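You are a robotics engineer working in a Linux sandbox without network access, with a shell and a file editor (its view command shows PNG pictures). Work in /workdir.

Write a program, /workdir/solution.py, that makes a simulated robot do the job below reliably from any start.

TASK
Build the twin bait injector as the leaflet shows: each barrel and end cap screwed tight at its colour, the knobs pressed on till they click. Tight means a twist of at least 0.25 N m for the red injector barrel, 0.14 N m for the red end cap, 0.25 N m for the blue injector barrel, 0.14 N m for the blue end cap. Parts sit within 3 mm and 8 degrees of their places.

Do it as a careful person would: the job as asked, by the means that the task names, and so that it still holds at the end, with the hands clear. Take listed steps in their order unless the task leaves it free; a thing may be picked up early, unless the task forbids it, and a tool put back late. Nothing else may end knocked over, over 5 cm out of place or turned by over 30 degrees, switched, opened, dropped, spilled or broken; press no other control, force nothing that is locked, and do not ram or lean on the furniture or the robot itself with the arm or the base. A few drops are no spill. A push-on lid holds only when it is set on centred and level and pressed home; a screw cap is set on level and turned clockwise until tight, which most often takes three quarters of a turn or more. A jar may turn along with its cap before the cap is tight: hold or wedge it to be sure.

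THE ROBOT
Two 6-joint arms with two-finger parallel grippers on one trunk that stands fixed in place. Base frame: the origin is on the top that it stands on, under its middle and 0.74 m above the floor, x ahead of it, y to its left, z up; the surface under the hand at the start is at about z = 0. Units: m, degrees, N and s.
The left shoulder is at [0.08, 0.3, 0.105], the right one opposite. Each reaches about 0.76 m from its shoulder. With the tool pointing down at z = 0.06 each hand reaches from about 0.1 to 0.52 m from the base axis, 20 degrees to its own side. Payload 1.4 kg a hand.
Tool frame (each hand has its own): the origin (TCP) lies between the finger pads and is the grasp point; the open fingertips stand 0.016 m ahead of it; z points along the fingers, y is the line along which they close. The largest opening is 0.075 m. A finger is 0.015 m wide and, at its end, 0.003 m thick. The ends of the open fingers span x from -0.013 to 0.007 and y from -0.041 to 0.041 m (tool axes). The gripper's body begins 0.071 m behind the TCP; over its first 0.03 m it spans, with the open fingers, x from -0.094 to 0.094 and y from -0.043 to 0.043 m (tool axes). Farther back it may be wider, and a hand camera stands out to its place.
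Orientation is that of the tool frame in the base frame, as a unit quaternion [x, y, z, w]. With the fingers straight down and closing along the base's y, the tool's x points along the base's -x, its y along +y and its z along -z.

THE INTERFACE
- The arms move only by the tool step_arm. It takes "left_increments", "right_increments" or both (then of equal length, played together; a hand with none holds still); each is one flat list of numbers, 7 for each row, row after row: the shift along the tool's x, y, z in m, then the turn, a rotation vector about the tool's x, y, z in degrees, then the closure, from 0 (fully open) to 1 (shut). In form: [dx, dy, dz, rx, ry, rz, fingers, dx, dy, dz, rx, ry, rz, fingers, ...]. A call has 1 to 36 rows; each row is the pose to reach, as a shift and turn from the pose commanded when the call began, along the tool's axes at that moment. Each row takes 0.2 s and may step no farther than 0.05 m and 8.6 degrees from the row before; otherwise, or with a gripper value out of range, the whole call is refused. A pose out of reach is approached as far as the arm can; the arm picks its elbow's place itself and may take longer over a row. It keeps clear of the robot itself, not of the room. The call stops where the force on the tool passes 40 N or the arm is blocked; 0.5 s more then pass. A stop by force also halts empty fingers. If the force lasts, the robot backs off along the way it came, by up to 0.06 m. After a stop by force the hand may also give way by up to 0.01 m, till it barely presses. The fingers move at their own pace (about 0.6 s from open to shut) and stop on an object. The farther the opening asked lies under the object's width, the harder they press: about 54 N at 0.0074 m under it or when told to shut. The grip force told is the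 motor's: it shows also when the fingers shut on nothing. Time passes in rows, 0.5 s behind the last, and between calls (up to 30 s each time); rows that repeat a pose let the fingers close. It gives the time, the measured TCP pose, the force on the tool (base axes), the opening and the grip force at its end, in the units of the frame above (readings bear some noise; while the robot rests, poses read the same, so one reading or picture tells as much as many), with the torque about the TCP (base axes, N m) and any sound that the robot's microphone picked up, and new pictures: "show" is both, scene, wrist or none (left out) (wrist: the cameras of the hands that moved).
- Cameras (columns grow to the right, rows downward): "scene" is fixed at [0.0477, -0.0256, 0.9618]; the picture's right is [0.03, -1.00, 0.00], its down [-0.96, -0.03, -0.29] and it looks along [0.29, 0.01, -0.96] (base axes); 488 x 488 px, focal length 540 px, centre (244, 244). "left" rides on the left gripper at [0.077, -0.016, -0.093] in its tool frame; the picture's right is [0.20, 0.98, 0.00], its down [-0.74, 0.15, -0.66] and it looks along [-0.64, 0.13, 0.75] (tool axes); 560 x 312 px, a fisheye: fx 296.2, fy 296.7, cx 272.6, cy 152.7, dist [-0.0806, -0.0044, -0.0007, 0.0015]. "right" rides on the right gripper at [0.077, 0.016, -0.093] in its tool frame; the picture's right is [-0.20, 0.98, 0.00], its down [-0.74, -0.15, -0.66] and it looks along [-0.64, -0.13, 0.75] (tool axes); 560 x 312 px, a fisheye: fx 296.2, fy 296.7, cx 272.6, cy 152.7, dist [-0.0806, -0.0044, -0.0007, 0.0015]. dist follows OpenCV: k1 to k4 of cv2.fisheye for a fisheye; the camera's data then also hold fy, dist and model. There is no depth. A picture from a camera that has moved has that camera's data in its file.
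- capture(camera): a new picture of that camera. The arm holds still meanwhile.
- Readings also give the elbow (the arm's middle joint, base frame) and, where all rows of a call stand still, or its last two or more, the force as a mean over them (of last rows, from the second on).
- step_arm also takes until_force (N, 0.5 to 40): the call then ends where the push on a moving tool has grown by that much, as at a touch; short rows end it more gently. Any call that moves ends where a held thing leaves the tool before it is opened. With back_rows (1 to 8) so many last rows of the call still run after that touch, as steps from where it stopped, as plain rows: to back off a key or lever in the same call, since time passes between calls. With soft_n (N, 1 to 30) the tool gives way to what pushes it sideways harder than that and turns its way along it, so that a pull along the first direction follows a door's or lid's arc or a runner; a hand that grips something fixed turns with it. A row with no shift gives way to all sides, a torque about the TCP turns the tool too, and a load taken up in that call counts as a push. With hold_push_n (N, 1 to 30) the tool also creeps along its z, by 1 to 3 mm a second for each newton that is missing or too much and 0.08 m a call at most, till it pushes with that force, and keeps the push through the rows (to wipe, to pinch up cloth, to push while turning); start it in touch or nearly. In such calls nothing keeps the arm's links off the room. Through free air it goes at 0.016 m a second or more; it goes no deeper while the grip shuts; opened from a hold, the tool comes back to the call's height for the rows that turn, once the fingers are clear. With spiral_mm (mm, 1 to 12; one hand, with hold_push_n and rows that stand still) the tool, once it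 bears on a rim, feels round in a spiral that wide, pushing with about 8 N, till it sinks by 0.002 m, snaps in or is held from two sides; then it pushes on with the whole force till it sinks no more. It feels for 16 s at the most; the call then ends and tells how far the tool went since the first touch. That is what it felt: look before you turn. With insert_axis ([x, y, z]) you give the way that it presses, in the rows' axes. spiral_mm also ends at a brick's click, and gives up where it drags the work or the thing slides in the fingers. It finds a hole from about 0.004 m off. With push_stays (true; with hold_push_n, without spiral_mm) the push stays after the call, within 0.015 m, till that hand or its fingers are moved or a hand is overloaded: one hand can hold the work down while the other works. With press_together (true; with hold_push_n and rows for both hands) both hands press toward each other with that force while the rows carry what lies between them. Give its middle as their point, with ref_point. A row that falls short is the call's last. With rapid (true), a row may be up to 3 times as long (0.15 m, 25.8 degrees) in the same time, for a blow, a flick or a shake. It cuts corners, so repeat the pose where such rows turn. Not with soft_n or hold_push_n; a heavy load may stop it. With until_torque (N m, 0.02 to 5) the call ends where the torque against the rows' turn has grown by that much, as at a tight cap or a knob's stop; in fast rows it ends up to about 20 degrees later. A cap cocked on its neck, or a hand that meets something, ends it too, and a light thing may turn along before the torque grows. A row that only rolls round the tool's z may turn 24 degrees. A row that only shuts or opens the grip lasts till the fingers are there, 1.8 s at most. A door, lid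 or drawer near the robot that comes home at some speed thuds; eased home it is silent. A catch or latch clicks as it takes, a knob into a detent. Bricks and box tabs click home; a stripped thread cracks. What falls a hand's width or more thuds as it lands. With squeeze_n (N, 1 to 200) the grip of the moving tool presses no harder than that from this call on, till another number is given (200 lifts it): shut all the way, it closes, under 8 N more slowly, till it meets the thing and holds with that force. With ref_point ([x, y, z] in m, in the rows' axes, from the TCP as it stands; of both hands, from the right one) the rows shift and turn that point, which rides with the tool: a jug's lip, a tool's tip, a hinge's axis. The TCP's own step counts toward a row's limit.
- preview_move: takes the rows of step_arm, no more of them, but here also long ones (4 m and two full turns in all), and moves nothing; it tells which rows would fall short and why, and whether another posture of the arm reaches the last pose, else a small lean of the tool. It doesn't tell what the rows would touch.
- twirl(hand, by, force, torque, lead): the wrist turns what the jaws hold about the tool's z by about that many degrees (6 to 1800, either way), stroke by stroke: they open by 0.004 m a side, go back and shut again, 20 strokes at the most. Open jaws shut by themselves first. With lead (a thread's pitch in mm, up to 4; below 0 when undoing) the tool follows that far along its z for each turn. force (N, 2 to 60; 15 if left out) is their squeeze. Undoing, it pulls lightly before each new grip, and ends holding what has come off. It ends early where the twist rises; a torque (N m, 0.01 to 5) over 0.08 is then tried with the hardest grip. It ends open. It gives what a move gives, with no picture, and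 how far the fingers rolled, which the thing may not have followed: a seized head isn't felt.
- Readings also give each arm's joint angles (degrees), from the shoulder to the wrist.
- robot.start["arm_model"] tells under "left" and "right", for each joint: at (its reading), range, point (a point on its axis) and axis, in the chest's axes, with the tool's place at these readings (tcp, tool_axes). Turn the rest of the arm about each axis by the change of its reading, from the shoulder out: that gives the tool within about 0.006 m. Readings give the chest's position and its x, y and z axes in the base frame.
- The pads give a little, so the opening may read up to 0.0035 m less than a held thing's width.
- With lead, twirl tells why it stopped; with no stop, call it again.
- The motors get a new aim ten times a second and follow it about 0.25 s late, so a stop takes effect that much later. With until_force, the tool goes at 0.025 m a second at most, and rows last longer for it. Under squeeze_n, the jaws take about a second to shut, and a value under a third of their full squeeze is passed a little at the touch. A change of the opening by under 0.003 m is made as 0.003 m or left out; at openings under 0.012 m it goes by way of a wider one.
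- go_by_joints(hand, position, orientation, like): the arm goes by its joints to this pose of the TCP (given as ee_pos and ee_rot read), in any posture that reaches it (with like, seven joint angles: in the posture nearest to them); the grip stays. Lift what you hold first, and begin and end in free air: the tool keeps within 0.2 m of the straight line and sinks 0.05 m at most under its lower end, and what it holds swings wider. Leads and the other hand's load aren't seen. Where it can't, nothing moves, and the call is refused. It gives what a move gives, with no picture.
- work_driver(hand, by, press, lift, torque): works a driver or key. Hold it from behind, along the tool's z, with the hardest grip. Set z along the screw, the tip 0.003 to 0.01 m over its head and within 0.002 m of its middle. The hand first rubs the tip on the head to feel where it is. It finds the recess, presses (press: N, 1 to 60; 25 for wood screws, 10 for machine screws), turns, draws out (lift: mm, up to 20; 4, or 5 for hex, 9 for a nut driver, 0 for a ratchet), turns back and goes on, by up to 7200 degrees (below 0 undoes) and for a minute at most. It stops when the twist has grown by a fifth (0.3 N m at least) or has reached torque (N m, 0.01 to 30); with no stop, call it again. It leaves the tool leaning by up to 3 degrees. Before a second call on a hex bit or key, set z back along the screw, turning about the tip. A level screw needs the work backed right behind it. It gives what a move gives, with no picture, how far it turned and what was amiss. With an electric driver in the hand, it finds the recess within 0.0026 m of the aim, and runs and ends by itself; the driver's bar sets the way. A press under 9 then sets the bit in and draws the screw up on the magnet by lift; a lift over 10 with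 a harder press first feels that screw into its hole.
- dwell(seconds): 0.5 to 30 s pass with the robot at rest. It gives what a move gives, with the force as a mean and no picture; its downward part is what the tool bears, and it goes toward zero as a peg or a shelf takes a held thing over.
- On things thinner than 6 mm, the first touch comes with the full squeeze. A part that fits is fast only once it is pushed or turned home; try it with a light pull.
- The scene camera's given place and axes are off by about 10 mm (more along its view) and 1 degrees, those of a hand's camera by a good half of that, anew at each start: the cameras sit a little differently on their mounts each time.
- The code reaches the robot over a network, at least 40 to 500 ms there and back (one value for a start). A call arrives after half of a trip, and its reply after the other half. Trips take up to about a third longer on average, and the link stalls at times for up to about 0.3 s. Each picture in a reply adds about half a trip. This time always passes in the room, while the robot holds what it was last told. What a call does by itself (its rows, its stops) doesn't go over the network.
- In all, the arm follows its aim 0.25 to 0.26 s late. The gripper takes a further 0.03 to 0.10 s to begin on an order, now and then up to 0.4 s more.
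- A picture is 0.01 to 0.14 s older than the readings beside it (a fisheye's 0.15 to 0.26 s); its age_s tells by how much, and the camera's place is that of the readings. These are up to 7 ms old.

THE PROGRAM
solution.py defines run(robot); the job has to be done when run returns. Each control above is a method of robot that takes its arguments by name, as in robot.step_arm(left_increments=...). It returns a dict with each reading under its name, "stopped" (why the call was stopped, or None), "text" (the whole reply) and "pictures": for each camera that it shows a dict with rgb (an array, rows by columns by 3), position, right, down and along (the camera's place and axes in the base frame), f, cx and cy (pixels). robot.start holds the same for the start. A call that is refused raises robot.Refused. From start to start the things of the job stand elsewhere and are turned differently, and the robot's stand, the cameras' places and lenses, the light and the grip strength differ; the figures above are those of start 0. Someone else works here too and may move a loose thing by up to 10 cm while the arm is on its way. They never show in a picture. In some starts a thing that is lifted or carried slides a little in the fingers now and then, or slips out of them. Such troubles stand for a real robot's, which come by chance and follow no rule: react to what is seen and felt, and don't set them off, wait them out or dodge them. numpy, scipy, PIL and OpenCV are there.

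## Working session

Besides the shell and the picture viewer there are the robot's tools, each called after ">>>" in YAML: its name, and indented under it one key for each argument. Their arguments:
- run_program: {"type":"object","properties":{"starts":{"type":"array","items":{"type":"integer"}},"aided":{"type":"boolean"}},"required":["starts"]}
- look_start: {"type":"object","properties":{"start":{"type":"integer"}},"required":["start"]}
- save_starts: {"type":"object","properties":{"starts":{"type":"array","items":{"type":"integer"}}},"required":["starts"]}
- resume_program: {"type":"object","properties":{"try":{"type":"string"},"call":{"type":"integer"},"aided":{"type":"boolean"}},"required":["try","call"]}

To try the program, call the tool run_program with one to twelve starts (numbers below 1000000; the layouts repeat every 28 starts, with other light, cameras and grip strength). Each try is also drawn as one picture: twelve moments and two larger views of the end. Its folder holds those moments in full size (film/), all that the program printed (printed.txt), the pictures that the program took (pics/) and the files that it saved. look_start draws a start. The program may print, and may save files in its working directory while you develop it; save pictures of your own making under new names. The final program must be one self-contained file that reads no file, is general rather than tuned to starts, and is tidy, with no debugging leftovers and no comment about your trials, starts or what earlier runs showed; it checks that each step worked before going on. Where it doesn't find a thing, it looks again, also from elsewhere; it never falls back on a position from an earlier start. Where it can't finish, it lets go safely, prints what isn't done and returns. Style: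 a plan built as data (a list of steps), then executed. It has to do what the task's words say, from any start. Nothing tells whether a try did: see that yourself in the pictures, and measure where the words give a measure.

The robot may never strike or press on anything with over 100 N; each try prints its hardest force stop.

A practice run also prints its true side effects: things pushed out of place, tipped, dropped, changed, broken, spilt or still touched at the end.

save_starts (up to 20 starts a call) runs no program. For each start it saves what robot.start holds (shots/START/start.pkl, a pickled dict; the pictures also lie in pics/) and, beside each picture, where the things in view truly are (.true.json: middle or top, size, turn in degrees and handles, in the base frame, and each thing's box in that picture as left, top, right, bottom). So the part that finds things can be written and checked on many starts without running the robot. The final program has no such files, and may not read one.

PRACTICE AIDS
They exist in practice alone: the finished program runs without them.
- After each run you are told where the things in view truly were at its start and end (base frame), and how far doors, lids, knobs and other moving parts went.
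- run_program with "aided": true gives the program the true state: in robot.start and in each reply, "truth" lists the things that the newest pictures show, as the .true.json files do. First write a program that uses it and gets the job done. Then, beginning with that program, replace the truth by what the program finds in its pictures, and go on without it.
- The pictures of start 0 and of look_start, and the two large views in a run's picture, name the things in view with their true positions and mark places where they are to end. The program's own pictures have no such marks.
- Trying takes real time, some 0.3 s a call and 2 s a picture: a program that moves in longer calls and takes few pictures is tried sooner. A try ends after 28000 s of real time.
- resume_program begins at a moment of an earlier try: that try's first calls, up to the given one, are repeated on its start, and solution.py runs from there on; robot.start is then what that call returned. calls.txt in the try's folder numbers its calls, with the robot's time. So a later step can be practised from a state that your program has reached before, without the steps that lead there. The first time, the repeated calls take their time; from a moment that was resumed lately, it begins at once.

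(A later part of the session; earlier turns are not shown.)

```bash
cd /workdir; cat src/g_arm.py
```

```text
# ---------------------------------------------------------------- moving an arm

OPEN = 75.0
STIFFNESS = np.radians([80, 80, 80, 10, 10, 10])
LAG = np.array([0.42, 1.0, 0.92, 0.72, 0.6, 0.54])
RUN_IN = np.array([0.7, 1.3, -0.7, 0.7, -0.7, 0.7])
TRIM = np.array([0.13, 0, -0.3, 0, -0.05, 0.04])
SWINGING = np.array([True, False, False, False, True, True])
FINGERTIPS = np.array([0, 0, 15.0])
HIGH_POSTURES = np.array([[0, 85, 60], [-20, 100, 60], [15, 60, 70], [-25, 90, 30], [10, 70, 30]], float)


class Arm:
    """One arm, commanded by its joint angles.

    The joints are soft and have friction, so the aim that the motors hold is tracked apart from
    the reading q, and runs ahead of the wanted path by the lag that the friction causes.
    """

    def __init__(self, robot, name, calibration):
        self.robot, self.name, self.side, self.calibration = robot, name, SIDES[name], calibration
        self.read(robot.start)
        self.aim, self.opening = self.q.copy(), OPEN
        self.trim = TRIM
        self.held = self.grip = self.held_width = self.gains = self.mate = None
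        self.tracked = False

    def read(self, reply):
        """Takes the joint angles from a reply, sharpened by the finer readings of tool and elbow."""
        told = {key: np.array(reply[f"{self.name}_{key}"]) for key in ("joint angles", "ee_pos", "ee_rot", "elbow")}
        q = (told["joint angles"][[0, 1, 3, 4, 5, 6]] - [0, 0, 0, 0, 90, 0]) * [-self.side, 1, 1, 1, self.side, self.side]
        tool = frame(Rotation.from_quat(told["ee_rot"]).as_matrix(), told["ee_pos"] * 1000)
        frames = chain(self.side, q + 0.01 * np.vstack([np.zeros(6), np.eye(6)]))
        misfit = np.hstack([untwist(inv(tool) @ frames[-1]) / [0.12, 0.12, 0.12, 0.06, 0.06, 0.06],
                            (frames[2][:, :3, 3] - told["elbow"] * 1000) / 0.15])
        slope = (misfit[1:] - misfit[0]) / 0.01
        self.q = q - np.linalg.solve(slope @ slope.T + np.eye(6) / 0.05 ** 2, slope @ misfit[0])
        self.width = reply[f"{self.name}_gripper_width"] * 1000
        self.force, self.reply = reply[f"{self.name}_grasp_force"], reply

    @property
    def tool(self):
        return self.calibration.tool(self.name, self.q, self.aim - self.q)

    def joints(self, tool):
        return self.calibration.joints(self.name, tool)

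    def play(self, aims, **options):
        """Sends joint aims, a fifth of a second apart; steps that are too long are split."""
        rows, last = [], self.aim
        for aim in aims:
            step = untwist(inv(forward(self.side, last)) @ forward(self.side, aim))
            count = int(max(norm(step[:3]) / 44, norm(step[3:]) / 8, np.abs(aim - last).max() / 12)) + 1
            rows += [last + (aim - last) * (k + 1) / count for k in range(count)]
            last = aim
        for first in range(0, len(rows), 36):
            batch = np.array(rows[first:first + 36])
            steps = untwist(inv(forward(self.side, self.aim)) @ forward(self.side, batch)) / [1000, 1000, 1000, 1, 1, 1]
            increments = np.column_stack([steps, np.full(len(batch), 1 - self.opening / OPEN)])
            self.read(self.robot.step_arm(**{f"{self.name}_increments": increments.ravel().tolist()}, **options))
            self.aim = batch[-1]
            reason = self.reply["stopped"]
            if reason:
                self.lose_track(self.reply)
                raise (Slip if "left the tool" in reason else Resistance if "torque grew" in reason else Failure)(reason)
            if "out of reach" in self.reply["text"]:
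                log("   (short)", self.reply["text"].split("out of reach")[1][:150])
                self.aim, self.tracked = self.q.copy(), False
                raise Failure(f"the {self.name} arm fell short")

    def check_free(self):
        """In free air the joints come to rest near their aims."""
        if np.max(np.abs(self.aim - self.q) - LAG) > 3.5:
            self.play([self.aim] * 3)
        if np.max(np.abs(self.aim - self.q) - LAG) > 3.5:
            raise Failure(f"the {self.name} hand is held up by something")

    def lose_track(self, reply):
        """After a stop the motors of both arms aim at about where they are."""
        for arm in (self, self.mate):
            arm.read(reply)
            arm.aim, arm.tracked = arm.q.copy(), False

    def retrack(self):
        """Makes the motors' aim known again, if it is not, by a short move in free air."""
        if not self.tracked:
            tool = forward(self.side, self.aim)
            self.read(self.robot.go_by_joints(hand=self.name, position=(tool[:3, 3] / 1000).tolist(),
                                              orientation=Rotation.from_matrix(tool[:3, :3]).as_quat().tolist()))
            self.tracked = True

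    def jaws(self, opening, squeeze=None):
        self.opening = float(np.clip(opening, 0, OPEN))
        for _ in range(4):
            with suppress(Slip):
                return self.play([self.aim] * 2, **({"squeeze_n": squeeze} if squeeze else {}))
            log("   (jaws slip)", self.width)

    def still_holds(self):
        self.jaws(self.opening)
        return self.width > max(self.held_width - 4, self.opening + 0.4)

    def loading(self, q, force, torque=(0, 0, 0), point=(0, 0, 8)):
        """The extra aim that makes the arm exert a torque, and a force at a point of the tool's frame."""
        q = q + self.calibration.joint_error(self.name, q, 0.0, self.calibration.state)
        point = apply(forward(self.side, q), point)
        return joint_torques(self.side, q, point, np.asarray(force, float), np.asarray(torque, float)) / STIFFNESS

    def lead(self, path):
        """The aims that drag the joints along a path against their friction."""
        aims, reached, sense = [], self.q.copy(), np.zeros(6)
        for q, ahead in zip(path, list(path[1:]) + [path[-1]]):
            moving = np.abs(ahead - reached) > 0.12
            sense = np.where(moving, np.sign(ahead - reached), sense)
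            reached = np.where(moving, ahead, reached)
            aims.append(q + sense * LAG)
        return np.array(aims)

    def follow(self, path, rest=4, force=(0, 0, 0), **options):
        """Moves through joint readings while it exerts a force, and comes to rest."""
        if not len(path) or joint_room(np.array(path)).min() <= min(joint_room(self.q) - 1, 0):
            raise NoWay(f"out of the {self.name} arm's reach")
        aims = list(self.lead(path) + self.loading(np.array(path), force))
        self.play(aims + aims[-1:] * rest, **options)

    def line(self, tool, step=8.0):
        """Joint readings along the straight line to a tool pose, slower toward its end."""
        start = self.tool
        spin = untwist(inv(start) @ tool)[3:]
        count = int(max(norm(tool[:3, 3] - start[:3, 3]) / step, norm(spin) * 1.6 / step)) + 2
        share = np.sin(np.linspace(0, 1.35, count + 1)[1:, None]) / np.sin(1.35)
        poses = start @ twist(share * [0, 0, 0, *spin])
        poses[:, :3, 3] += share * (tool[:3, 3] - start[:3, 3])
        return self.joints(poses)

    def glide(self, tool, step=8.0, rest=4, push=0.0):
        self.follow(self.line(tool, step), rest, -push * UP)

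    def arc(self, point):
        """How a point of the tool's frame moves for one degree of the shoulder alone."""
        shoulder = chain(self.side, self.q)[1]
        return np.radians(np.cross(shoulder[:3, 1], apply(self.tool, point) - shoulder[:3, 3]))

    def settle(self, tool, within, tries, above=0.0, point=FINGERTIPS):
        """Comes to rest so far above a pose that the shoulder alone can lower a point to its place in it.

        The joints stick and slip, but end alike if each takes the same short run. That run is
        repeated, by the joints that are off, until the point is within the given distance.
        """
        goal, running = self.joints(tool) + SHOULDER * above / self.arc(point)[2], np.ones(6, bool)
        if not joint_room(np.array([goal, goal - RUN_IN])).min() > 0:
            raise NoWay(f"out of the {self.name} arm's reach")
        for attempt in range(tries):
            lag = np.sign(RUN_IN) * LAG
            back, end = goal - RUN_IN - lag, goal + lag + self.trim
            rows = [np.where(SHOULDER, back, self.q), back, back, back, *np.linspace(end - RUN_IN, end, 4), *[end] * 4]
            self.play(np.where(running, rows, self.aim))
            self.check_free()
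            miss = running * (goal - self.joints(self.tool))
            self.trim = np.clip(self.trim + 0.4 * np.clip(miss, -0.5, 0.5), -0.8, 0.8)
            error, arc = apply(self.tool, point) - apply(tool, point), self.arc(point)
            outward, across, _ = apply(rz(-self.q[0]), error - arc * error[2] / arc[2])
            log("  settle", np.array([outward, across, error[2] - above]), self.trim)
            running = np.where(SWINGING, abs(across) > within, abs(outward) > within or abs(error[2] - above) > 1.3)
            if not running.any():
                return
            if attempt == 1 and np.abs(miss).max() > 0.6:
                log("  (retrack)", miss)
                self.tracked = False
                self.retrack()

    def dip(self, depth, point=FINGERTIPS):
        """Lowers a point by the shoulder alone, with the other joints braced for a light touch."""
        braced = np.where(SWINGING, self.aim, self.q + self.loading(self.q, -2.5 * UP))
        aims = [np.where(SHOULDER, self.q + LAG - share * depth / self.arc(point)[2], braced) for share in (0.3, 0.65, 1)]
        self.play(aims + aims[-1:] * 4)

    def hoist(self, height):
        """Lifts the fingertips a little by the shoulder alone."""
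        self.play([np.where(SHOULDER, self.q - LAG + height / self.arc(FINGERTIPS)[2], self.aim)] * 4)

    def raised(self, tool, rise):
        """The pose so much higher, leaning outward as far as the arm needs to reach it."""
        outward = rz(heading(tool[:3, 3] - [60, 300 * self.side, 0]))
        pivot = shift(*tool[:3, 3]) @ outward
        poses = shift(z=rise) @ pivot @ ry(-np.arange(0, 60, 2.0)) @ inv(pivot) @ tool
        room = joint_room(self.joints(poses))
        return poses[np.argmax(np.minimum(room, 2.5))]

    def rise(self, height, step=10.0, rest=0):
        """Goes straight up to a height of the tool, leaning outward where it has to."""
        tool = self.tool
        rises = np.linspace(0, height - tool[2, 3], int(max(height - tool[2, 3], 0) / step) + 3)[1:]
        if rises[-1] > 1:
            path = self.joints(np.array([self.raised(tool, rise) for rise in rises]))
            self.follow(path[np.cumprod(joint_room(path) > 0) > 0], rest)

    def cloud(self):
        """Points on the hand and on what it holds, in the tool's frame."""
        if self.held:
            return np.vstack([hand_cloud(self.side, self.width), apply(self.grip, self.held.kind.skin)])
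        return hand_cloud(self.side, self.opening)

    def hand(self):
        """The shapes of the hand, for what they hide from the other camera."""
        return [(BODIES[self.side], self.tool)] + fingers_at(self.tool, self.width)

    def keep_out(self):
        """The space around and above this arm that the other arm stays out of."""
        frames = chain(self.side, self.q)
        return [(shape, shift(z=500) @ frames[link]) for link, shape in KEEP_OUT.items()]

    def body(self, q, cloud):
        """Points on hand and arm at each of these joint readings; those of the arm a little too low."""
        return np.concatenate([apply(self.calibration.tool(self.name, q), cloud), link_cloud(self.side, q) - 6 * UP], -2)

    def room(self, q, cloud, obstacles, headroom):
        return obstacles.clearance(self.body(q, cloud), headroom)

    def route(self, goal, obstacles):
        """Joint readings that lead to the goal through free air, by way of raised postures if need be.

        Points of the hand that seem to touch something already are excused at first.
        """
        def high(q, posture, share):
            return q + share * (np.array([q[0], *posture, q[4] / 2, q[5]]) - q)

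        cloud, ends = self.cloud(), np.array([self.q, goal])
        if joint_room(goal) <= 0:
            raise NoWay(f"out of the {self.name} arm's reach")
        routes = [[]] + [[high(ends.mean(0), posture, share)] for posture in HIGH_POSTURES for share in (0.3, 0.6, 1)]
        routes += [[high(ends[0], posture, first), high(ends[1], posture, second)] for posture in HIGH_POSTURES
                   for first in (0.3, 0.6, 1) for second in (0.3, 0.6, 1)]
        paths = sorted((self.paced([ends[0], *vias, ends[1]]) for vias in routes), key=len)
        start = self.body(self.q, cloud)
        caught = start[:, 2] < obstacles.height(start, 1) + 1
        for headroom, margin in ((22, 16), (12, 11), (6, 7), (3, 4)):
            for path in paths:
                dense = np.concatenate([np.linspace(a, b, 3)[1:] for a, b in zip([self.q, *path], path)])
                places = forward(self.side, dense)[:, :3, 3]
                gone, to_go = (norm(places - places[k]) + 2 * norm(dense - dense[k]) for k in (0, -1))
                care, points = ramp(np.minimum(gone, to_go), 10, 70), self.body(dense, cloud)
                points[np.ix_(gone < 70, caught)] += 2000 * UP
                room = obstacles.clearance(points, (headroom * care)[:, None])
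                if np.all(room >= margin * care - 0.5) and joint_room(dense).min() > min(joint_room(ends).min() - 1, 2):
                    return path
        raise NoWay(f"no free way for the {self.name} arm")

    def paced(self, vias):
        """Rows through the via points that start and end gently."""
        fine = np.concatenate([np.linspace(a, b, 21)[1:] for a, b in zip(vias, vias[1:])])
        fine = np.vstack([vias[0], fine])
        poses = forward(self.side, fine)
        steps = untwist(inv(poses[:-1]) @ poses[1:])
        effort = np.max([norm(steps[:, :3]) / 40, norm(steps[:, 3:]) / 7.4, np.abs(np.diff(fine, axis=0)).max(1) / 10], 0)
        effort = np.concatenate([[0], np.cumsum(effort + 1e-6)])
        pace = np.ones(int(effort[-1] + 2.5))
        pace[0], pace[-2:] = 0.5, (0.6, 0.25)
        marks = np.cumsum(pace) / pace.sum() * effort[-1]
        return np.column_stack([np.interp(marks, effort, column) for column in fine.T])

    def travel(self, goal, obstacles, rest=4):
        self.retrack()
        path = self.route(goal, obstacles)
        self.follow(np.clip(path, LOWER + 0.01, UPPER - 0.01), rest)
        self.check_free()

    def hover(self, tool, rise, obstacles, rest=4):
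        """Travels to so far above a pose; by way of a higher place, if there is no free way."""
        for more in (0, 30, 70):
            with suppress(NoWay):
                self.travel(self.joints(self.raised(tool, rise + more)), obstacles, 0 if more else rest)
                return self.glide(self.raised(tool, rise), rest=rest) if more else None
        raise NoWay(f"no free way for the {self.name} arm")

    def picture(self):
        picture = self.robot.capture(camera=self.name)["pictures"][self.name]
        return Shot(picture, self.name, self.aim, self.width, np.ones(3) if self.gains is None else self.gains)
```

```bash
cd /workdir; cat src/i_bench.py
```

```text
# ---------------------------------------------------------------- what is known of the bench

PARK = np.array([20, 0, 85, 60, 0, 0.0])
SURVEY = np.array([[33, 5, 88, 70, -35, 110], [30, -25, 110, 85, -35, 110], [15, -10, 100, 70, -35, 110],
                   [-8, 5, 88, 85, -20, 45], [-22, 5, 88, 85, -20, 45], [-30, -10, 100, 85, 0, 0],
                   [-30, 5, 88, 85, 35, -110], [-10, 5, 88, 85, 35, -110], [5, -18, 105, 85, 35, -110],
                   [10, -10, 100, 85, 0, 0]], float)
HIGH_SURVEY = np.array([[0, 5, 90, 80, 40, -80], [-8, 5, 88, 85, 45, -90], [-15, -25, 115, 85, 40, -110], [-45, -30, 115, 80, 30, -110],
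                        [-25, -25, 98, 70, 0, 0], [-10, -15, 110, 55, -40, 90], [10, -30, 115, 80, -30, 110],
                        [10, -15, 110, 75, -40, 100], [20, 0, 95, 75, -50, 60]], float)
LEANS = [(0, 0)] + [(lean, way) for lean in (20, 40, 60) for way in range(0, 360, 30)]
VIEW_TURNS = np.array([rz(way) @ ry(lean) @ rz(roll) @ DOWN for lean, way in LEANS for roll in range(0, 360, 20)])


def mirrored(q, side):
    return q * [side, 1, 1, 1, side, side]


def clear_of_fingers(points):
    """Whether points in a hand camera's frame are in its picture, above or beside the open fingers."""
    across, down = np.degrees(np.moveaxis(np.arcsin(unit(points)[..., :2]), -1, 0))
    return (points[..., 2] > 0) & (np.abs(across) < 45) & (-25 < down) & (down < np.where(np.abs(across) > 24, 16, -8))


class Bench:
    """The arms, and what their cameras have shown of the things on the table."""

    def __init__(self, robot):
        self.calibration = Calibration()
        self.arms = {name: Arm(robot, name, self.calibration) for name in SIDES}
        self.arms["left"].mate, self.arms["right"].mate = self.arms["right"], self.arms["left"]
        self.parts = parts_list()
        self.fixed, self.clutter = [(MAST, np.eye(4))], np.zeros(EXTENT, np.float32)
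        self.overview, self.sweeps, self.surveyed = [], 0, False
        self.random, self.setbacks = np.random.default_rng(0), 0

    def whim(self, count):
        """Random merits that grow with the setbacks in a step, so that a new try goes another way."""
        return 0.6 * min(self.setbacks, 3) * self.random.normal(size=count)

    @property
    def block(self):
        return self.calibration.landmark("block")

    def seat(self, part):
        return self.block @ part.seat

    def loose(self, *but):
        return [(part.kind.shape, part.pose) for part in self.parts.values() if part.pose is not None and part not in but]

    def things(self, *but):
        landmarks = [(LANDMARKS[name], self.calibration.landmark(name)) for name in sorted(self.calibration.known)
                     if name not in but]
        return self.fixed + landmarks + self.loose(*but)

    def obstacles(self, *but, beside=None):
        things = self.things(*but, *(arm.held for arm in self.arms.values()))
        return Obstacles(things + (beside.keep_out() if beside else []), self.clutter)

    def ground(self):
        """What loose parts can rest on."""
        slabs = [(SLAB, self.calibration.landmark(f"{name} board")) for name in SIDES]
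        fitted = [(part.kind.shape, part.pose) for part in self.parts.values() if part.fitted is not None]
        return Obstacles(slabs + [(BLOCK, self.block)] + fitted, 0 * self.clutter, widened=False)

    def wake(self):
        """Raises the hands and learns how each camera sits, from the fingers seen against the wall."""
        for arm in self.arms.values():
            arm.follow(arm.paced([arm.q, arm.q - [0, 10, 0, 0, 0, 0], np.array([arm.q[0], *PARK[1:]])]), rest=0)
            arm.aim, arm.tracked = mirrored(PARK, arm.side), False
            arm.retrack()
            for swing in (0, -12, 5, -25):
                arm.follow(arm.paced([arm.q, mirrored(PARK + [swing, 0, 0, 0, 0, 0], arm.side)]))
                if self.calibration.fit_fingers(arm.picture()) > 0.6:
                    break

    def sweep(self, arm):
        """Pictures of one side of the table; later sweeps keep higher, and differ from one another."""
        shots, building = [], any(part.handled for part in self.parts.values())
        postures = HIGH_SURVEY if building or self.sweeps % 4 > 1 else SURVEY
        swing = (0, 4, -4)[self.sweeps // 2 % 3]
        self.sweeps += 1
        for q in mirrored(postures + [swing, 0, 0, 0, 0, 0], arm.side):
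            arm.follow(arm.paced([arm.q, q]))
            shots.append(arm.picture())
        arm.follow(arm.paced([arm.q, mirrored(PARK, arm.side)]), rest=0)
        if arm.gains is None:
            casts = [cast for cast in map(table_cast, (shot.raw for shot in shots)) if cast is not None]
            arm.gains = np.median(casts, 0) if casts else np.ones(3)
        for shot in shots:
            shot.gains = arm.gains
            shot.settle(*self.calibration.place(shot, self.calibration.state))
        return shots

    def find_landmarks(self, names, shots):
        """Finds these landmarks anew; a place whose edges do not fit is passed over for the next best."""
        calibration, others = self.calibration, self.fixed + self.loose()
        for shot in shots:
            shot.ignore()
        allowed = {name: Obstacles(self.fixed, 0 * self.clutter).height(GRID, 16) == 0 for name in names}
        state, covariance = calibration.state.copy(), calibration.covariance.copy()
        for _ in range(4):
            calibration.state, calibration.covariance = state.copy(), covariance.copy()
            for name in names:
                found = (seek_block(shots, allowed[name]) if name == "block"
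                         else seek_board(shots, allowed[name], SIDES[name.split()[0]]))
                calibration.set_landmark(name, *found[1:], (12, 12, 5))
            calibration.update(shots, others)
            doubtful = [name for name in names if sum(shot.shares.get(name, 0) > 0.6 for shot in shots) < 2]
            if not doubtful:
                return
            for name in doubtful:
                allowed[name] &= norm(GRID - calibration.landmark(name)[:2, 3]) > 30
        calibration.state, calibration.covariance = state, covariance
        calibration.known -= set(names)
        raise Failure(f"the {doubtful[0]} was not found")

    def survey(self):
        """Looks over the whole table for the first time."""
        shots = self.overview = [shot for arm in self.arms.values() for shot in self.sweep(arm)]
        self.find_landmarks(["left board", "right board"], shots)
        self.fixed = [(MAST, np.eye(4)), (LEAFLET, seek_leaflet(shots))]
        self.find_landmarks(["block"], shots)
        for part in self.parts.values():
            part.pose = None if part.home is None else self.calibration.landmark(f"{part.side} board") @ part.home
        self.take_stock(shots)
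        for kind in ("insert", "knob"):
            left, right = (self.parts[f"{kind} at {colour}"] for colour in ("red", "blue"))
            if (0 if left.pose is None else left.pose[1, 3]) < (0 if right.pose is None else right.pose[1, 3]):
                left.pose, right.pose = right.pose, left.pose
        self.surveyed = True

    def resurvey(self):
        """Looks over the table again and finds anew whatever is not where it was."""
        self.overview = []
        for arm in self.arms.values():
            self.park(arm)
        shots = self.overview = [shot for arm in self.arms.values() for shot in self.sweep(arm)]
        self.calibration.update(shots, self.loose())
        for name in [name for name in LANDMARKS if sum(shot.shows(name) for shot in shots) < 2]:
            before = self.calibration.landmark(name)
            self.find_landmarks([name], shots)
            for part in self.parts.values():
                if part.pose is not None and LANDMARKS[name].distance(apply(inv(before), [*part.centre[:2], 10])) < 0:
                    part.pose = self.calibration.landmark(name) @ inv(before) @ part.pose
        self.take_stock(shots)

    def take_stock(self, shots):
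        """Finds the parts that are not yet fitted, and then what else is in the way."""
        missing = [part for part in self.parts.values() if part.fitted is None and not self.confirm(part, shots)]
        for part in missing:
            part.pose = None
        for part in missing:
            self.seek(part, shots)
        for shot in shots:
            shot.ignore()
        self.clutter = seek_clutter(shots, self.things())

    def lookalikes(self, part):
        """What else has the part's colour, and the leaflet, which has them all."""
        family = {"black": "dark", "grey": "pale"}
        things = self.things(part) + [(mark, self.block) for mark in BLOCK_MARKS]
        things += [(shape, self.calibration.landmark(f"{name} board")) for name, shape in SOCKETS.items()]
        wanted = family.get(part.kind.shape.colour, part.kind.shape.colour)
        return self.fixed + [(shape, pose) for shape, pose in things if family.get(shape.colour, shape.colour) == wanted]

    def confirm(self, part, shots, sigma=(2, 2, 1, 1, 1, 2), reaches=(3, 3, 2, 1.5)):
        """Whether the shots show the part about where it is thought to be; its pose is refined if so."""
        if part.pose is None:
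            return False
        for shot in shots:
            shot.ignore()
        shots = shots_of(part.centre, shots, 5) if len(shots) > 1 else shots
        pose, share = fit_pose(part.kind.shape, part.pose, shots, self.things(part), sigma, reaches)
        part.score = share
        if share > 0.4:
            part.pose = pose
        return share > 0.4

    def seek(self, part, shots, least=0.25):
        """Searches the shots for a part, less eagerly where a close look has missed it; true if it is found."""
        walls = Obstacles([], self.clutter, widened=False)
        for shot in shots:
            shot.ignore(self.lookalikes(part))
            shot.mask = shot.mask * (walls.height(shot.footprints()) < 200)
        trust = ramp(norm(np.abs(GRID) - [60, 300]), 680, 560) * ((GRID[..., 0] > 90) & (walls.distances(200) > 40))
        for place in part.missed_at:
            trust[norm(GRID - place[:2]) < 22] *= 0.7
        score, pose = seek_part(part.kind, shots, self.things(part), self.ground(), trust)
        part.score = score
        log("  seek", part.name, score, None if pose is None else pose[:3, 3])
        part.pose = pose if score > least else None
        return part.pose is not None

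    def look(self, arm):
        shot = arm.picture()
        if arm.held:
            arm.held.pose = arm.tool @ arm.grip
        self.calibration.update([shot], self.loose() + arm.mate.hand())
        log("  look", {name: round(float(share), 2) for name, share in shot.shares.items()}, self.calibration.state[self.calibration.index["block"]])
        for part in self.parts.values():
            if part.fitted is not None:
                part.pose = self.block @ part.fitted
        if arm.held:
            arm.held.pose = shot.tool @ arm.grip
        shot.ignore()
        return shot

    def arms_for(self, point):
        """The arms that may work at a point, the nearer one first."""
        return sorted((arm for arm in self.arms.values() if point[1] * arm.side > -170), key=lambda arm: -point[1] * arm.side)

    def park(self, arm):
        """Takes an arm to its resting place; with a wide berth of the other arm, if there is room for one."""
        goal = mirrored(PARK, arm.side)
        if np.abs(arm.aim - goal).max() > 3:
            try:
                arm.travel(goal, self.obstacles(beside=arm.mate), rest=0)
            except NoWay:
                arm.travel(goal, Obstacles(self.things(arm.held) + arm.mate.hand(), self.clutter), rest=0)

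    def use(self, arm):
        """Gets the other arm out of this one's way."""
        self.park(arm.mate)
        return arm

    def inspect(self, part):
        """Looks at a part from several sides until its pose is beyond doubt; gives the shots."""
        kind, shots, place = part.kind, [], part.centre
        arm = self.use(self.arms_for(place)[0])
        for slant in (50, 50, 20, 55, 40):
            try:
                shots.append(self.view(arm, place, 120 + kind.shape.radius, shots, [part], slant))
            except NoWay:
                break
            shots[-1].ignore(self.lookalikes(part))
            if len(shots) > 1:
                fits = identify(kind, place, shots[-4:], self.things(part), self.ground(), [part.pose])
                merit, pose = fits[0]
                rival = max([other for other, odd in fits if angle_between(odd[:3, 2], pose[:3, 2]) > 25], default=0)
                log("inspect", part.name, len(shots), merit, rival, pose[:3, 3], angle_between(pose[:3, 2], UP), heading(pose[:3, 2]))
                if merit > 0.62 - 0.03 * len(shots) and merit - rival > 0.21 - 0.035 * len(shots):
                    part.pose = kind.levelled(pose)
                    return shots
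                if merit < 0.25:
                    break
                place = apply(pose, kind.shape.centre)
        part.pose = None
        return shots

    def locate(self, part):
        """Makes sure of where a part lies, and searches for it if it is not where it was."""
        shots = []
        for _ in range(6):
            if part.pose is None and not (shots and self.seek(part, shots, 0.25 if shots is self.overview else 0.42)):
                self.resurvey()
                shots = self.overview
            if part.pose is None:
                continue
            place, close = part.centre, self.inspect(part)
            if part.pose is not None:
                under = np.kron(norm(GRID - part.centre[:2]) < part.kind.shape.radius + 12, np.ones((CELL, CELL), bool))
                self.clutter[under & (self.clutter < 200)] = 0
                part.missed_at = []
                return
            part.missed_at.append(place)
            shots = shots or close
        raise Failure(f"the {part.name} was not found")

    def view(self, arm, point, distance, earlier=(), but=(), slant=40, heights=(0,)):
        """Takes a picture of a point from about this distance, and from another side than earlier shots.

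        What is at the given heights over the point is kept in the picture too, as far as can be.
        """
        mount, obstacles = self.calibration.mount(arm.name), self.obstacles(beside=arm.mate)
        turns, aside, farther = (grid.ravel() for grid in np.meshgrid(np.arange(len(VIEW_TURNS)), (0, -25, 25), (1, 1.2, 1.5, 1.9)))
        rays = apply(twist(np.outer(aside, [0, 0, 0, *mount[:3, 1]])), unit([0, 0, 60] - mount[:3, 3]))
        tools = VIEW_TURNS[turns]
        sights = -np.einsum("nij,nj->ni", tools[:, :3, :3], rays)
        eyes = point + sights * distance * farther[:, None]
        tools[:, :3, 3] = eyes - apply(tools, mount[:3, 3])
        q = arm.joints(tools)
        merit = (-distance * farther / 30 - np.abs(q - arm.q).max(1) / 60 - np.abs(aside) / 30
                 - np.abs(angle_between(sights, UP) - slant) / 12 + self.whim(len(q)) / 2)
        merit += 5 * clear_of_fingers(apply(inv(tools @ mount), point + np.outer(heights, UP))).mean(1)
        merit -= 4 * leaning_back(weight_torques(arm.side, q))
        if earlier:
            merit += np.min([np.minimum(angle_between(sights, shot.camera[:3, 3] - point), 65) for shot in earlier], 0) / 10
        if arm.mate.held:
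            merit -= 6 * np.abs(sights @ arm.mate.tool[:3, 1]) ** 2
        order = np.flatnonzero(joint_room(q) > 4)
        order = order[np.argsort(-merit[order])]
        spots = point + 6 * np.vstack([np.eye(3), -np.eye(3)[:2]])
        screens = [(shape, inv(pose)) for shape, pose in self.things(*but) + arm.mate.hand()]

        def hidden(k):
            return max(shape.hides(apply(back, spots), apply(back, eyes[k]), start=0.06).sum() for shape, back in screens)

        for most in (1, 3):
            roomy = (k for batch in np.array_split(order, len(order) // 40 + 1)
                     for k in batch[arm.room(q[batch], arm.cloud(), obstacles, 12) >= 11])
            for k in islice((k for k in roomy if hidden(k) <= most), 6):
                with suppress(NoWay):
                    arm.travel(q[k], obstacles)
                    return self.look(arm)
        raise NoWay("no free view was found")
```

```bash
cd /workdir; cat dev/lg.sh; cat runs/071_start128/printed.txt | head -30; grep -n "STEP fit link" runs/071_start128/log.txt | head -3; awk '/STEP fit link/{f=1} f' runs/071_start128/log.txt | grep -v "settle\|  look" | cut -c1-200 | head -60
```

```text
#!/bin/bash
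# lg.sh RUN [pattern to drop]: compact log
for f in /workdir/runs/$1*/log.txt; do echo "== $f"; grep -v "look {\|${2:-zzzz}" $f | cut -c1-220 | sed 's/\(settle \[[^]]*\]\).*/\1/; s/  */ /g'; done
fit link: the link was not gripped
fit link: the link was not found
fit link: the link was not found
fit link: the link was not found
fit link: the link was not found
fit link: no grip was found for the link
Not done: fit link; fit knob at red; fit knob at blue; clear hands
583: 799  2076  110 STEP fit link
598: 855  2214  115 STEP fit link
637: 973  2501  138 STEP fit link
 799  2076  110 STEP fit link
 803  2088  111 inspect link 2 0.42 0.23 [ 289.33 -250.19   20.5 ] 0.1 66.51
 805  2093  111 inspect link 3 0.5 0.21 [ 289.41 -250.15   20.47] 0.15 147.47
 807  2102  112 inspect link 4 0.5 0.25 [ 289.45 -250.19   20.52] 0.34 151.75
 807  2102  112 plan link right 0.89 True [208.43 -11.13 149.2 ] [   2.05    0.     11.8    -0.   -165.     -0.  ]
 809  2107  112 take link 0.76 [-0.   -0.    0.01] [ 0.39  0.35 -0.54]
 812  2115  112   gripped 7.2 35.2 19.8 [  -0.27    0.      0.8     0.17   -0.   -180.  ]
 812  2115  112 TROUBLE fit link Failure('the link was not gripped') 
 855  2214  115   seek link 0.47 [ 305.44 -243.27   32.13]
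 855  2214  115 STEP fit link
 859  2224  116 inspect link 2 -0.12 -0.12 [ 321.4  -200.94   48.3 ] 79.74 -35.23
 859  2224  117   seek link 0.32 [228.45 133.61  33.83]
 898  2315  120   seek link 0.52 [ 303.87 -249.66   20.97]
 902  2327  121 inspect link 2 0.42 0.05 [ 294.83 -248.46   22.77] 89.62 -8.37
 904  2333  122 inspect link 3 0.45 -0.06 [ 294.68 -248.34   22.74] 89.76 -8.29
 906  2338  122 inspect link 4 0.35 0 [ 294.45 -248.21   22.8 ] 89.97 -8.32
 908  2343  123 inspect link 5 0.33 0.0 [ 302.44 -249.32   22.84] 89.81 171.6
 908  2343  124   seek link 0.51 [ 303.86 -249.6    21.66]
 912  2354  125 inspect link 2 0.18 0.04 [ 294.61 -248.05   23.07] 89.67 -8.34
 912  2354  127   seek link 0.51 [ 303.86 -249.6    21.66]
 916  2365  127 inspect link 2 0.05 0.03 [ 302.7  -249.74   22.99] 89.83 171.54
 916  2365  129   seek link 0.51 [ 303.86 -249.6    21.66]
 920  2376  130 inspect link 2 0.39 -0.01 [ 295.8  -248.46   22.57] 89.55 -8.41
 922  2382  131 inspect link 3 0.37 0.08 [ 295.4  -248.57   22.58] 89.74 -8.43
 924  2387  131 inspect link 4 0.35 -0.07 [ 295.33 -248.43   22.59] 89.82 -8.45
 926  2392  132 inspect link 5 0.34 0 [ 295.25 -248.5    22.67] 89.48 -8.54
 926  2392  133   seek link 0.51 [ 303.86 -249.6    21.67]
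 930  2403  134 inspect link 2 0.16 0.01 [ 295.46 -248.75   22.41] 89.62 -8.55
 930  2403  134 TROUBLE fit link Failure('the link was not found') 
 973  2501  137   seek link 0.57 [ 297.43 -248.79   23.45]
 973  2501  138 STEP fit link
 977  2513  139 inspect link 2 0.02 -0.03 [ 300.67 -249.22   21.15] 56.28 -8.24
 977  2513  139   seek link 0.24 [253.72 317.48  37.19]
1016  2603  142   seek link 0.46 [ 302.23 -262.62   26.97]
1020  2616  144 inspect link 2 0.26 0 [ 296.26 -250.95   17.71] 87.94 -8.33
1022  2622  145 inspect link 3 0.14 0 [ 297.33 -241.76   21.53] 79.81 -8.36
1022  2622  146   seek link 0.53 [ 303.78 -249.4    22.88]
1026  2633  147 inspect link 2 0.2 0.12 [ 295.63 -248.83   21.17] 89.21 -8.45
1026  2633  148   seek link 0.53 [ 303.78 -249.4    22.88]
1030  2644  149 inspect link 2 0.18 0.13 [ 296.2  -249.04   21.29] 89.85 -8.53
1030  2644  150   seek link 0.53 [ 303.78 -249.4    22.88]
1034  2658  151 inspect link 2 0.24 0.1 [ 295.74 -248.5    22.61] 88.96 -8.45
1034  2658  152   seek link 0.51 [ 303.73 -249.53   21.37]
1038  2668  153 inspect link 2 0.09 -0.0 [ 294.87 -248.75   23.06] 89.84 -8.41
1038  2668  153 TROUBLE fit link Failure('the link was not found') 
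1081  2769  156   seek link 0.3 [ 304.19 -249.8    21.4 ]
1081  2769  156 STEP fit link
1085  2782  157 inspect link 2 0.21 0.17 [ 302.97 -249.48   21.88] 89.71 171.79
1085  2782  158   seek link 0.29 [333.15 313.14  15.9 ]
1124  2872  161   seek link 0.47 [ 304.23 -249.57   22.13]
1128  2885  163 inspect link 2 0.15 0.04 [ 295.62 -248.42   22.54] 89.04 -8.66
1128  2885  164   seek link 0.47 [ 304.23 -249.57   22.13]
1132  2895  165 inspect link 2 0.16 0 [ 296.19 -251.56   21.16] 88.23 -8.58
1132  2895  166   seek link 0.47 [ 304.2  -249.59   22.13]
1136  2906  167 inspect link 2 0.1 0 [ 298.83 -245.29   24.8 ] 62.09 -8.1
1136  2906  168   seek link 0.47 [ 304.2  -249.59   22.13]
1140  2919  169 inspect link 2 0.17 -0.04 [ 294.98 -248.41   22.41] 89.55 -8.25
1140  2919  170   seek link 0.47 [ 304.2  -249.59   22.13]
1144  2930  171 inspect link 2 0.09 -0.02 [ 303.71 -249.98   21.67] 89.76 171.39
1144  2930  171 TROUBLE fit link Failure('the link was not found') 
```

```bash
cd /workdir; cat src/j_grips.py
```

```text
# ---------------------------------------------------------------- choosing grips

PAD = ConvexHull([(-5.2, 15.5), (6.5, 15.8), (6.7, -60), (-70, -60)]).equations
PAD_POINTS = [(0.5, 6), (0.5, 11), (-4, 9), (3, 12)]
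RING_WALL, RING_ASIDE = 6.6, 14.7
HAND_CORNERS = {side: np.vstack([solid[ConvexHull(solid).vertices][::1 if len(solid) < 30 else 6] for solid in gripper_body(side)])
                for side in (1, -1)}


class Handling:
    """How parts of a kind are gripped and fitted.

    Bands are the (radius, from, to) of the stretches that the fingers can press on. The part is
    clear of everything at `entry` above its seat, passes its tight fits at the `gates`, where it has
    `play` to each side, and is let go at `drop`, held with the tool at most `tilt` off its axis.
    Until it is screwed or pressed home, it rests `proud` of its seat.
    """

    def __init__(self, bands, squeeze, entry, gates, play, tilt, drop=0.0, proud=0.0, slack=0, step=2.0):
        self.bands, self.squeeze, self.entry, self.gates, self.play = bands, squeeze, entry, gates, play
        self.tilt, self.drop, self.proud, self.slack, self.step = tilt, drop, proud, slack, step


HANDLING = {
    "insert": Handling([(8.9, 11, 19), (4.9, 1, 11)], 15, entry=11, gates=[11], play=1.2, tilt=45, drop=3, slack=5),
    "ring": Handling([], 200, entry=25, gates=[], play=0.8, tilt=0, drop=25),
    "barrel": Handling([(19.2, 29.6, 41.7), (16.35, 0, 29.6), (16.35, 41.7, 85)], 30, entry=19, gates=[11], play=1.2, tilt=0,
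                       drop=3, proud=4.6, step=6.0),
    "brace": Handling([(22, 0, 8)], 25, entry=43, gates=[43], play=0.7, tilt=20),
    "rod": Handling([(12.5, 0, 12), (5.9, 12, 92)], 25, entry=65.5, gates=[65.5], play=0.6, tilt=40, step=8.0),
    "cap": Handling([(20.8, 0.4, 16)], 20, entry=55, gates=[26, 10], play=1.0, tilt=30, drop=4.4, proud=4.4, slack=20),
    "link": Handling([(9.9, 0, 8)], 25, entry=18, gates=[18], play=0.7, tilt=30),
    "knob": Handling([(12, 5, 17)], 30, entry=10, gates=[10], play=0.6, tilt=35, drop=3, slack=12)}


def inside_pad(points):
    """How far points in the tool's frame lie within the outline of a finger."""
    return -np.max(points[..., [0, 2]] @ PAD[:, :2].T + PAD[:, 2], -1)


def wall_grips(on_peg, slope):
    """A ring stays round only if it is taken by its wall; one that stands at a slope, by its highest stretch.

    On its peg there is next to no wall for the inner finger, so the outer one leans down to meet it.
    """
    lean, depths = (15, [0]) if on_peg else (slope, [0.5, 1.5, 2.5, 3.5]) if slope else (0, [-0.8, 0.2, 1.2])
    side, depth = (grid.ravel() for grid in np.meshgrid([-1, 1], depths))
    tools = shift(0.5, side * RING_ASIDE, 2.2) @ DOWN @ rx(side * lean) @ shift(z=depth - 15.7)
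    return inv(tools), np.full(len(side), RING_WALL), np.full(len(side), slope), 2.4 + depth / 2


def grip_options(kind):
    """The sound ways to hold a part: its poses in the tool's frame, the widths, the tilts and the merits."""
    handling, options = HANDLING[kind.name], []
    tilts = np.arange(-50, 51, 5) if kind.symmetric else np.arange(-175, 181, 5)
    longest = min(max(high - low for _, low, high in handling.bands), 22)
    for radius, low, high in handling.bands:
        heights = np.arange(low + 0.25, high, 0.5)
        wider = [[x * np.sqrt(r * r - radius * radius), 0, z] for r, z0, z1 in handling.bands if r > radius
                 for x in np.linspace(-1, 1, 7) for z in (z0, z1)]
        for x, z in PAD_POINTS:
            for height in np.arange(high + 2, low - 2.1, -handling.step):
                grips = shift(x, 0, z) @ ry(180 + tilts) @ shift(z=-height)
                line = apply(grips, heights[:, None] * UP)
                contact = 0.5 * np.sum((inside_pad(line) > 1) & (line[..., 2] > -10), 1)
                sound = contact >= min(4, 0.37 * (high - low))
                if wider:
                    sound &= inside_pad(apply(grips, wider)).max(1) < -2
                merits = (3 * np.minimum(contact / longest, 1) - abs(height - kind.shape.centre[2]) / 60
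                          - norm(np.array([x - 0.5, z - 8])) / 8)
                for along in (0,) if kind.round else (0, -15, 15, -30, 30):
                    options.append((grips[sound] @ shift(along), np.full(sound.sum(), 2 * radius), tilts[sound],
                                    merits[sound] - abs(along) / 15))
    columns = [np.concatenate(column) for column in zip(*options)]
    off_the_palm = apply(columns[0], kind.rim)[..., 2].min(1) > -58
    return [column[off_the_palm] for column in columns]


class Station:
    """A pose in which an arm is to take or leave a part, coming from `rise` above it.

    The part may have any spin that looks the same, and may be left `slack` degrees askew to settle
    by itself. At a seat the camera should be able to watch it from a good angle.
    """

    def __init__(self, arm, kind, pose, obstacles, rise=25, slack=0, watch=False):
        self.arm, self.kind, self.pose, self.obstacles = arm, kind, pose, obstacles
        self.rise, self.slack, self.watch = rise, slack, watch
        spin, askew = np.meshgrid(np.arange(0, 360, 10 if kind.round else 180), np.unique([-slack, 0, slack]))
        self.poses = pose @ rz(spin.ravel()) @ ry(askew.ravel())
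        self.poses[:, 2, 3] += apply(pose, kind.rim)[:, 2].min() - apply(self.poses, kind.rim)[..., 2].min(1)
        self.losses = 1.5 * (askew.ravel() != 0)

    def moved_to(self, pose):
        return Station(self.arm, self.kind, pose, self.obstacles, self.rise, self.slack, self.watch)

    def promise(self, grips, widths):
        """For each grip and each spin of the part, the merit of the arm's posture; minus infinity for none."""
        if len(grips) > 100:
            return np.vstack([self.promise(grips[k:k + 100], widths[k:k + 100]) for k in range(0, len(grips), 100)])
        tools = self.poses @ inv(grips)[:, None]
        merits, gaps = np.full(tools.shape[:2], -np.inf), np.zeros(tools.shape[:2])
        grip, spin = np.nonzero(tools[..., 2, 2] < -0.45)
        tips = apply(tools[grip, spin], HAND_CORNERS[self.arm.side])
        gaps[grip, spin] = np.min(tips[..., 2] - self.obstacles.height(tips), 1)
        grip, spin = np.nonzero(gaps > 3)
        for side in (1, -1):
            tips = apply(tools[grip, spin] @ shift(y=side * (widths[grip] / 2 + 1.5)), FINGER_TIP * [1, 0, 1])
            free = np.all(tips[..., 2] > self.obstacles.height(tips) + 1, 1)
            grip, spin = grip[free], spin[free]
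        tools = tools[grip, spin]
        q = self.arm.joints(np.stack([tools, shift(z=self.rise) @ tools]))
        room = np.minimum(joint_room(q), q[..., 2] - 28).min(0)
        merit = -np.maximum(12 - room, 0) / 5 - (1 + tools[:, 2, 2]) * 3 - np.abs(q[0, :, 5]) / 200 - self.losses[spin]
        merit -= 1.5 * ramp(gaps[grip, spin], 16, 6)
        if self.watch:
            slant = angle_between(apply(tools, MOUNTS[self.arm.name][:3, 3]) - self.pose[:3, 3], UP)
            merit -= np.maximum(np.abs(slant - 45) - 12, 0) / 6
        merits[grip, spin] = np.where(room > 3, merit, -np.inf)
        return merits

    def best(self, grip, width, promise, headroom=1.8):
        """The merit, the part's pose and the jaws' opening of the best way to be here with this grip."""
        best = (-np.inf, None, None)
        spins = np.argsort(-promise)[:np.sum(np.isfinite(promise))]
        for gap, loss in ((4, 0.0),) if self.kind.name == "ring" else ((8, 0.0), (5, 0.6), (3, 2.0)):
            spins = spins[promise[spins] - loss > best[0]]
            if len(spins):
                q, opening = self.arm.joints(self.poses[spins] @ inv(grip)), min(width + 2 * gap, OPEN)
                room = self.arm.room(q, hand_cloud(self.arm.side, opening), self.obstacles, headroom)
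                merits = promise[spins] - loss - np.interp(room, [0, 1, 2, 4, 7, 11], [1e3, 5, 2.5, 1, 0.3, 0])
                if merits.max() > max(best[0], -100):
                    best = merits.max(), self.poses[spins[merits.argmax()]], opening
        return best

    def ease(self, grips, widths, merits):
        """The merit of taking the part here with the best of the most promising grips."""
        promise = self.promise(grips, widths)
        return max(merits[k] + self.best(grips[k], widths[k], promise[k])[0] for k in np.argsort(-merits - promise.max(1))[:6])


class Transfer:
    """A way for an arm to carry a part: the grip, where and how far open it is taken, and where it goes."""

    def __init__(self, merit=-np.inf, arm=None, grip=None, width=None, start=None, opening=None, sink=None):
        self.merit, self.arm, self.grip, self.width = merit, arm, grip, width
        self.start, self.opening, self.sink = start, opening, sink


def best_transfer(grips, widths, merits, from_here, source, sink, best):
    """The better of `best` and the best transfer from the source to the sink."""
    kept = merits + from_here.max(1) > best.merit
    grips, widths, merits, from_here = grips[kept], widths[kept], merits[kept], from_here[kept]
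    to_there = sink.promise(grips, widths)
    bounds = merits + from_here.max(1) + to_there.max(1)
    for k in np.argsort(-bounds)[:120]:
        if bounds[k] <= best.merit + 0.25:
            break
        taking, start, opening = source.best(grips[k], widths[k], from_here[k])
        if merits[k] + taking + to_there[k].max() > best.merit:
            merit = merits[k] + taking + sink.best(grips[k], widths[k], to_there[k])[0]
            if merit > best.merit:
                best = Transfer(merit, source.arm, grips[k], widths[k], start, opening, sink)
    return best


def free_spots(arm, obstacles, count):
    """Places on the bare table that have room around them and are handy for the arm."""
    room, away = obstacles.distances(1), GRID - [60, 300 * arm.side]
    merit = np.minimum(room, 75) / 15 - np.abs(norm(away) - 300) / 60 - np.maximum(np.abs(heading(away)) - 45, 0) / 20
    merit[(room < 35) | (GRID[..., 0] < 140) | (obstacles.distances(200) < 130) | (GRID[..., 1] * arm.side < 0)] = -np.inf
    spots = []
    while len(spots) < count and np.isfinite(merit.max()):
        spots.append(GRID[np.unravel_index(merit.argmax(), merit.shape)])
        merit[norm(GRID - spots[-1]) < 90] = -np.inf
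    return spots


def resting(kind, spot, way, tilt):
    """The pose of a part just above a spot on the table."""
    pose = shift(*spot) @ rz(way) @ ry(tilt) @ shift(*-kind.shape.centre)
    return shift(z=0.5 - apply(pose, kind.shape.corners)[:, 2].min()) @ pose


def seat_station(arm, part, seat, obstacles):
    handling = HANDLING[part.kind.name]
    return Station(arm, part.kind, shift(z=handling.drop) @ seat, obstacles, handling.entry - handling.drop + 10, watch=True)


def plan_transfer(bench, part, to_seat=True):
    """The next move of a part: to its seat if a grip serves for that, else to a better pose on the table.

    A part that is upside down is first laid on its side; one on its side is stood up.
    """
    kind, obstacles, best, slope = part.kind, bench.obstacles(part), Transfer(), 0
    part.pose = shift(z=max(0.3 - apply(part.pose, kind.rim)[:, 2].min(), 0)) @ part.pose
    if kind.name == "ring":
        home = bench.calibration.landmark(f"{part.side} board") @ part.home
        on_peg = norm(part.pose[:3, 3] - home[:3, 3]) < 4 and part.pose[2, 2] > 0.99
        if on_peg:
            part.pose = shift(*part.pose[:2, 3], home[2, 3])
        elif part.pose[2, 2] < 0.9:
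            slope = angle_between(part.pose[:3, 2], UP)
    grips, widths, tilts, merits = wall_grips(on_peg, slope) if kind.name == "ring" else grip_options(kind)
    sources = [Station(arm, kind, part.pose, obstacles) for arm in bench.arms_for(part.centre)]
    sources = [(source, source.promise(grips, widths) - 1.5 * rank + bench.whim(len(source.poses)))
               for rank, source in enumerate(sources)]
    fitting = np.where(np.abs(tilts) <= HANDLING[kind.name].tilt, merits - np.abs(tilts) / 25, -np.inf)
    for source, from_here in sources if to_seat else ():
        sink = seat_station(source.arm, part, bench.seat(part), obstacles)
        best = best_transfer(grips, widths, fitting, from_here, source, sink, best)
    steep = np.abs(np.abs(tilts) - 52) < 9
    for tilt, loss in ((slope, 5), (90, 13))[:1 if kind.symmetric else 2]:
        ways = range(0, 360, 45) if tilt else (0,) if kind.round else (0, 60, 120)
        for source, from_here in sources if best.merit < 2 - loss else ():
            for pose in (resting(kind, spot, way, tilt) for spot in free_spots(source.arm, obstacles, 3) for way in ways):
                sink = Station(source.arm, kind, pose, obstacles, slack=15 if tilt else HANDLING[kind.name].slack)
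                onward = Station(source.arm, kind, pose, obstacles).ease(grips[steep], widths[steep], merits[steep]) if tilt == 90 else 0
                best = best_transfer(grips, widths, merits + onward - loss, from_here, source, sink, best)
    if best.arm is None:
        raise NoWay(f"no grip was found for the {part.name}")
    return best
```

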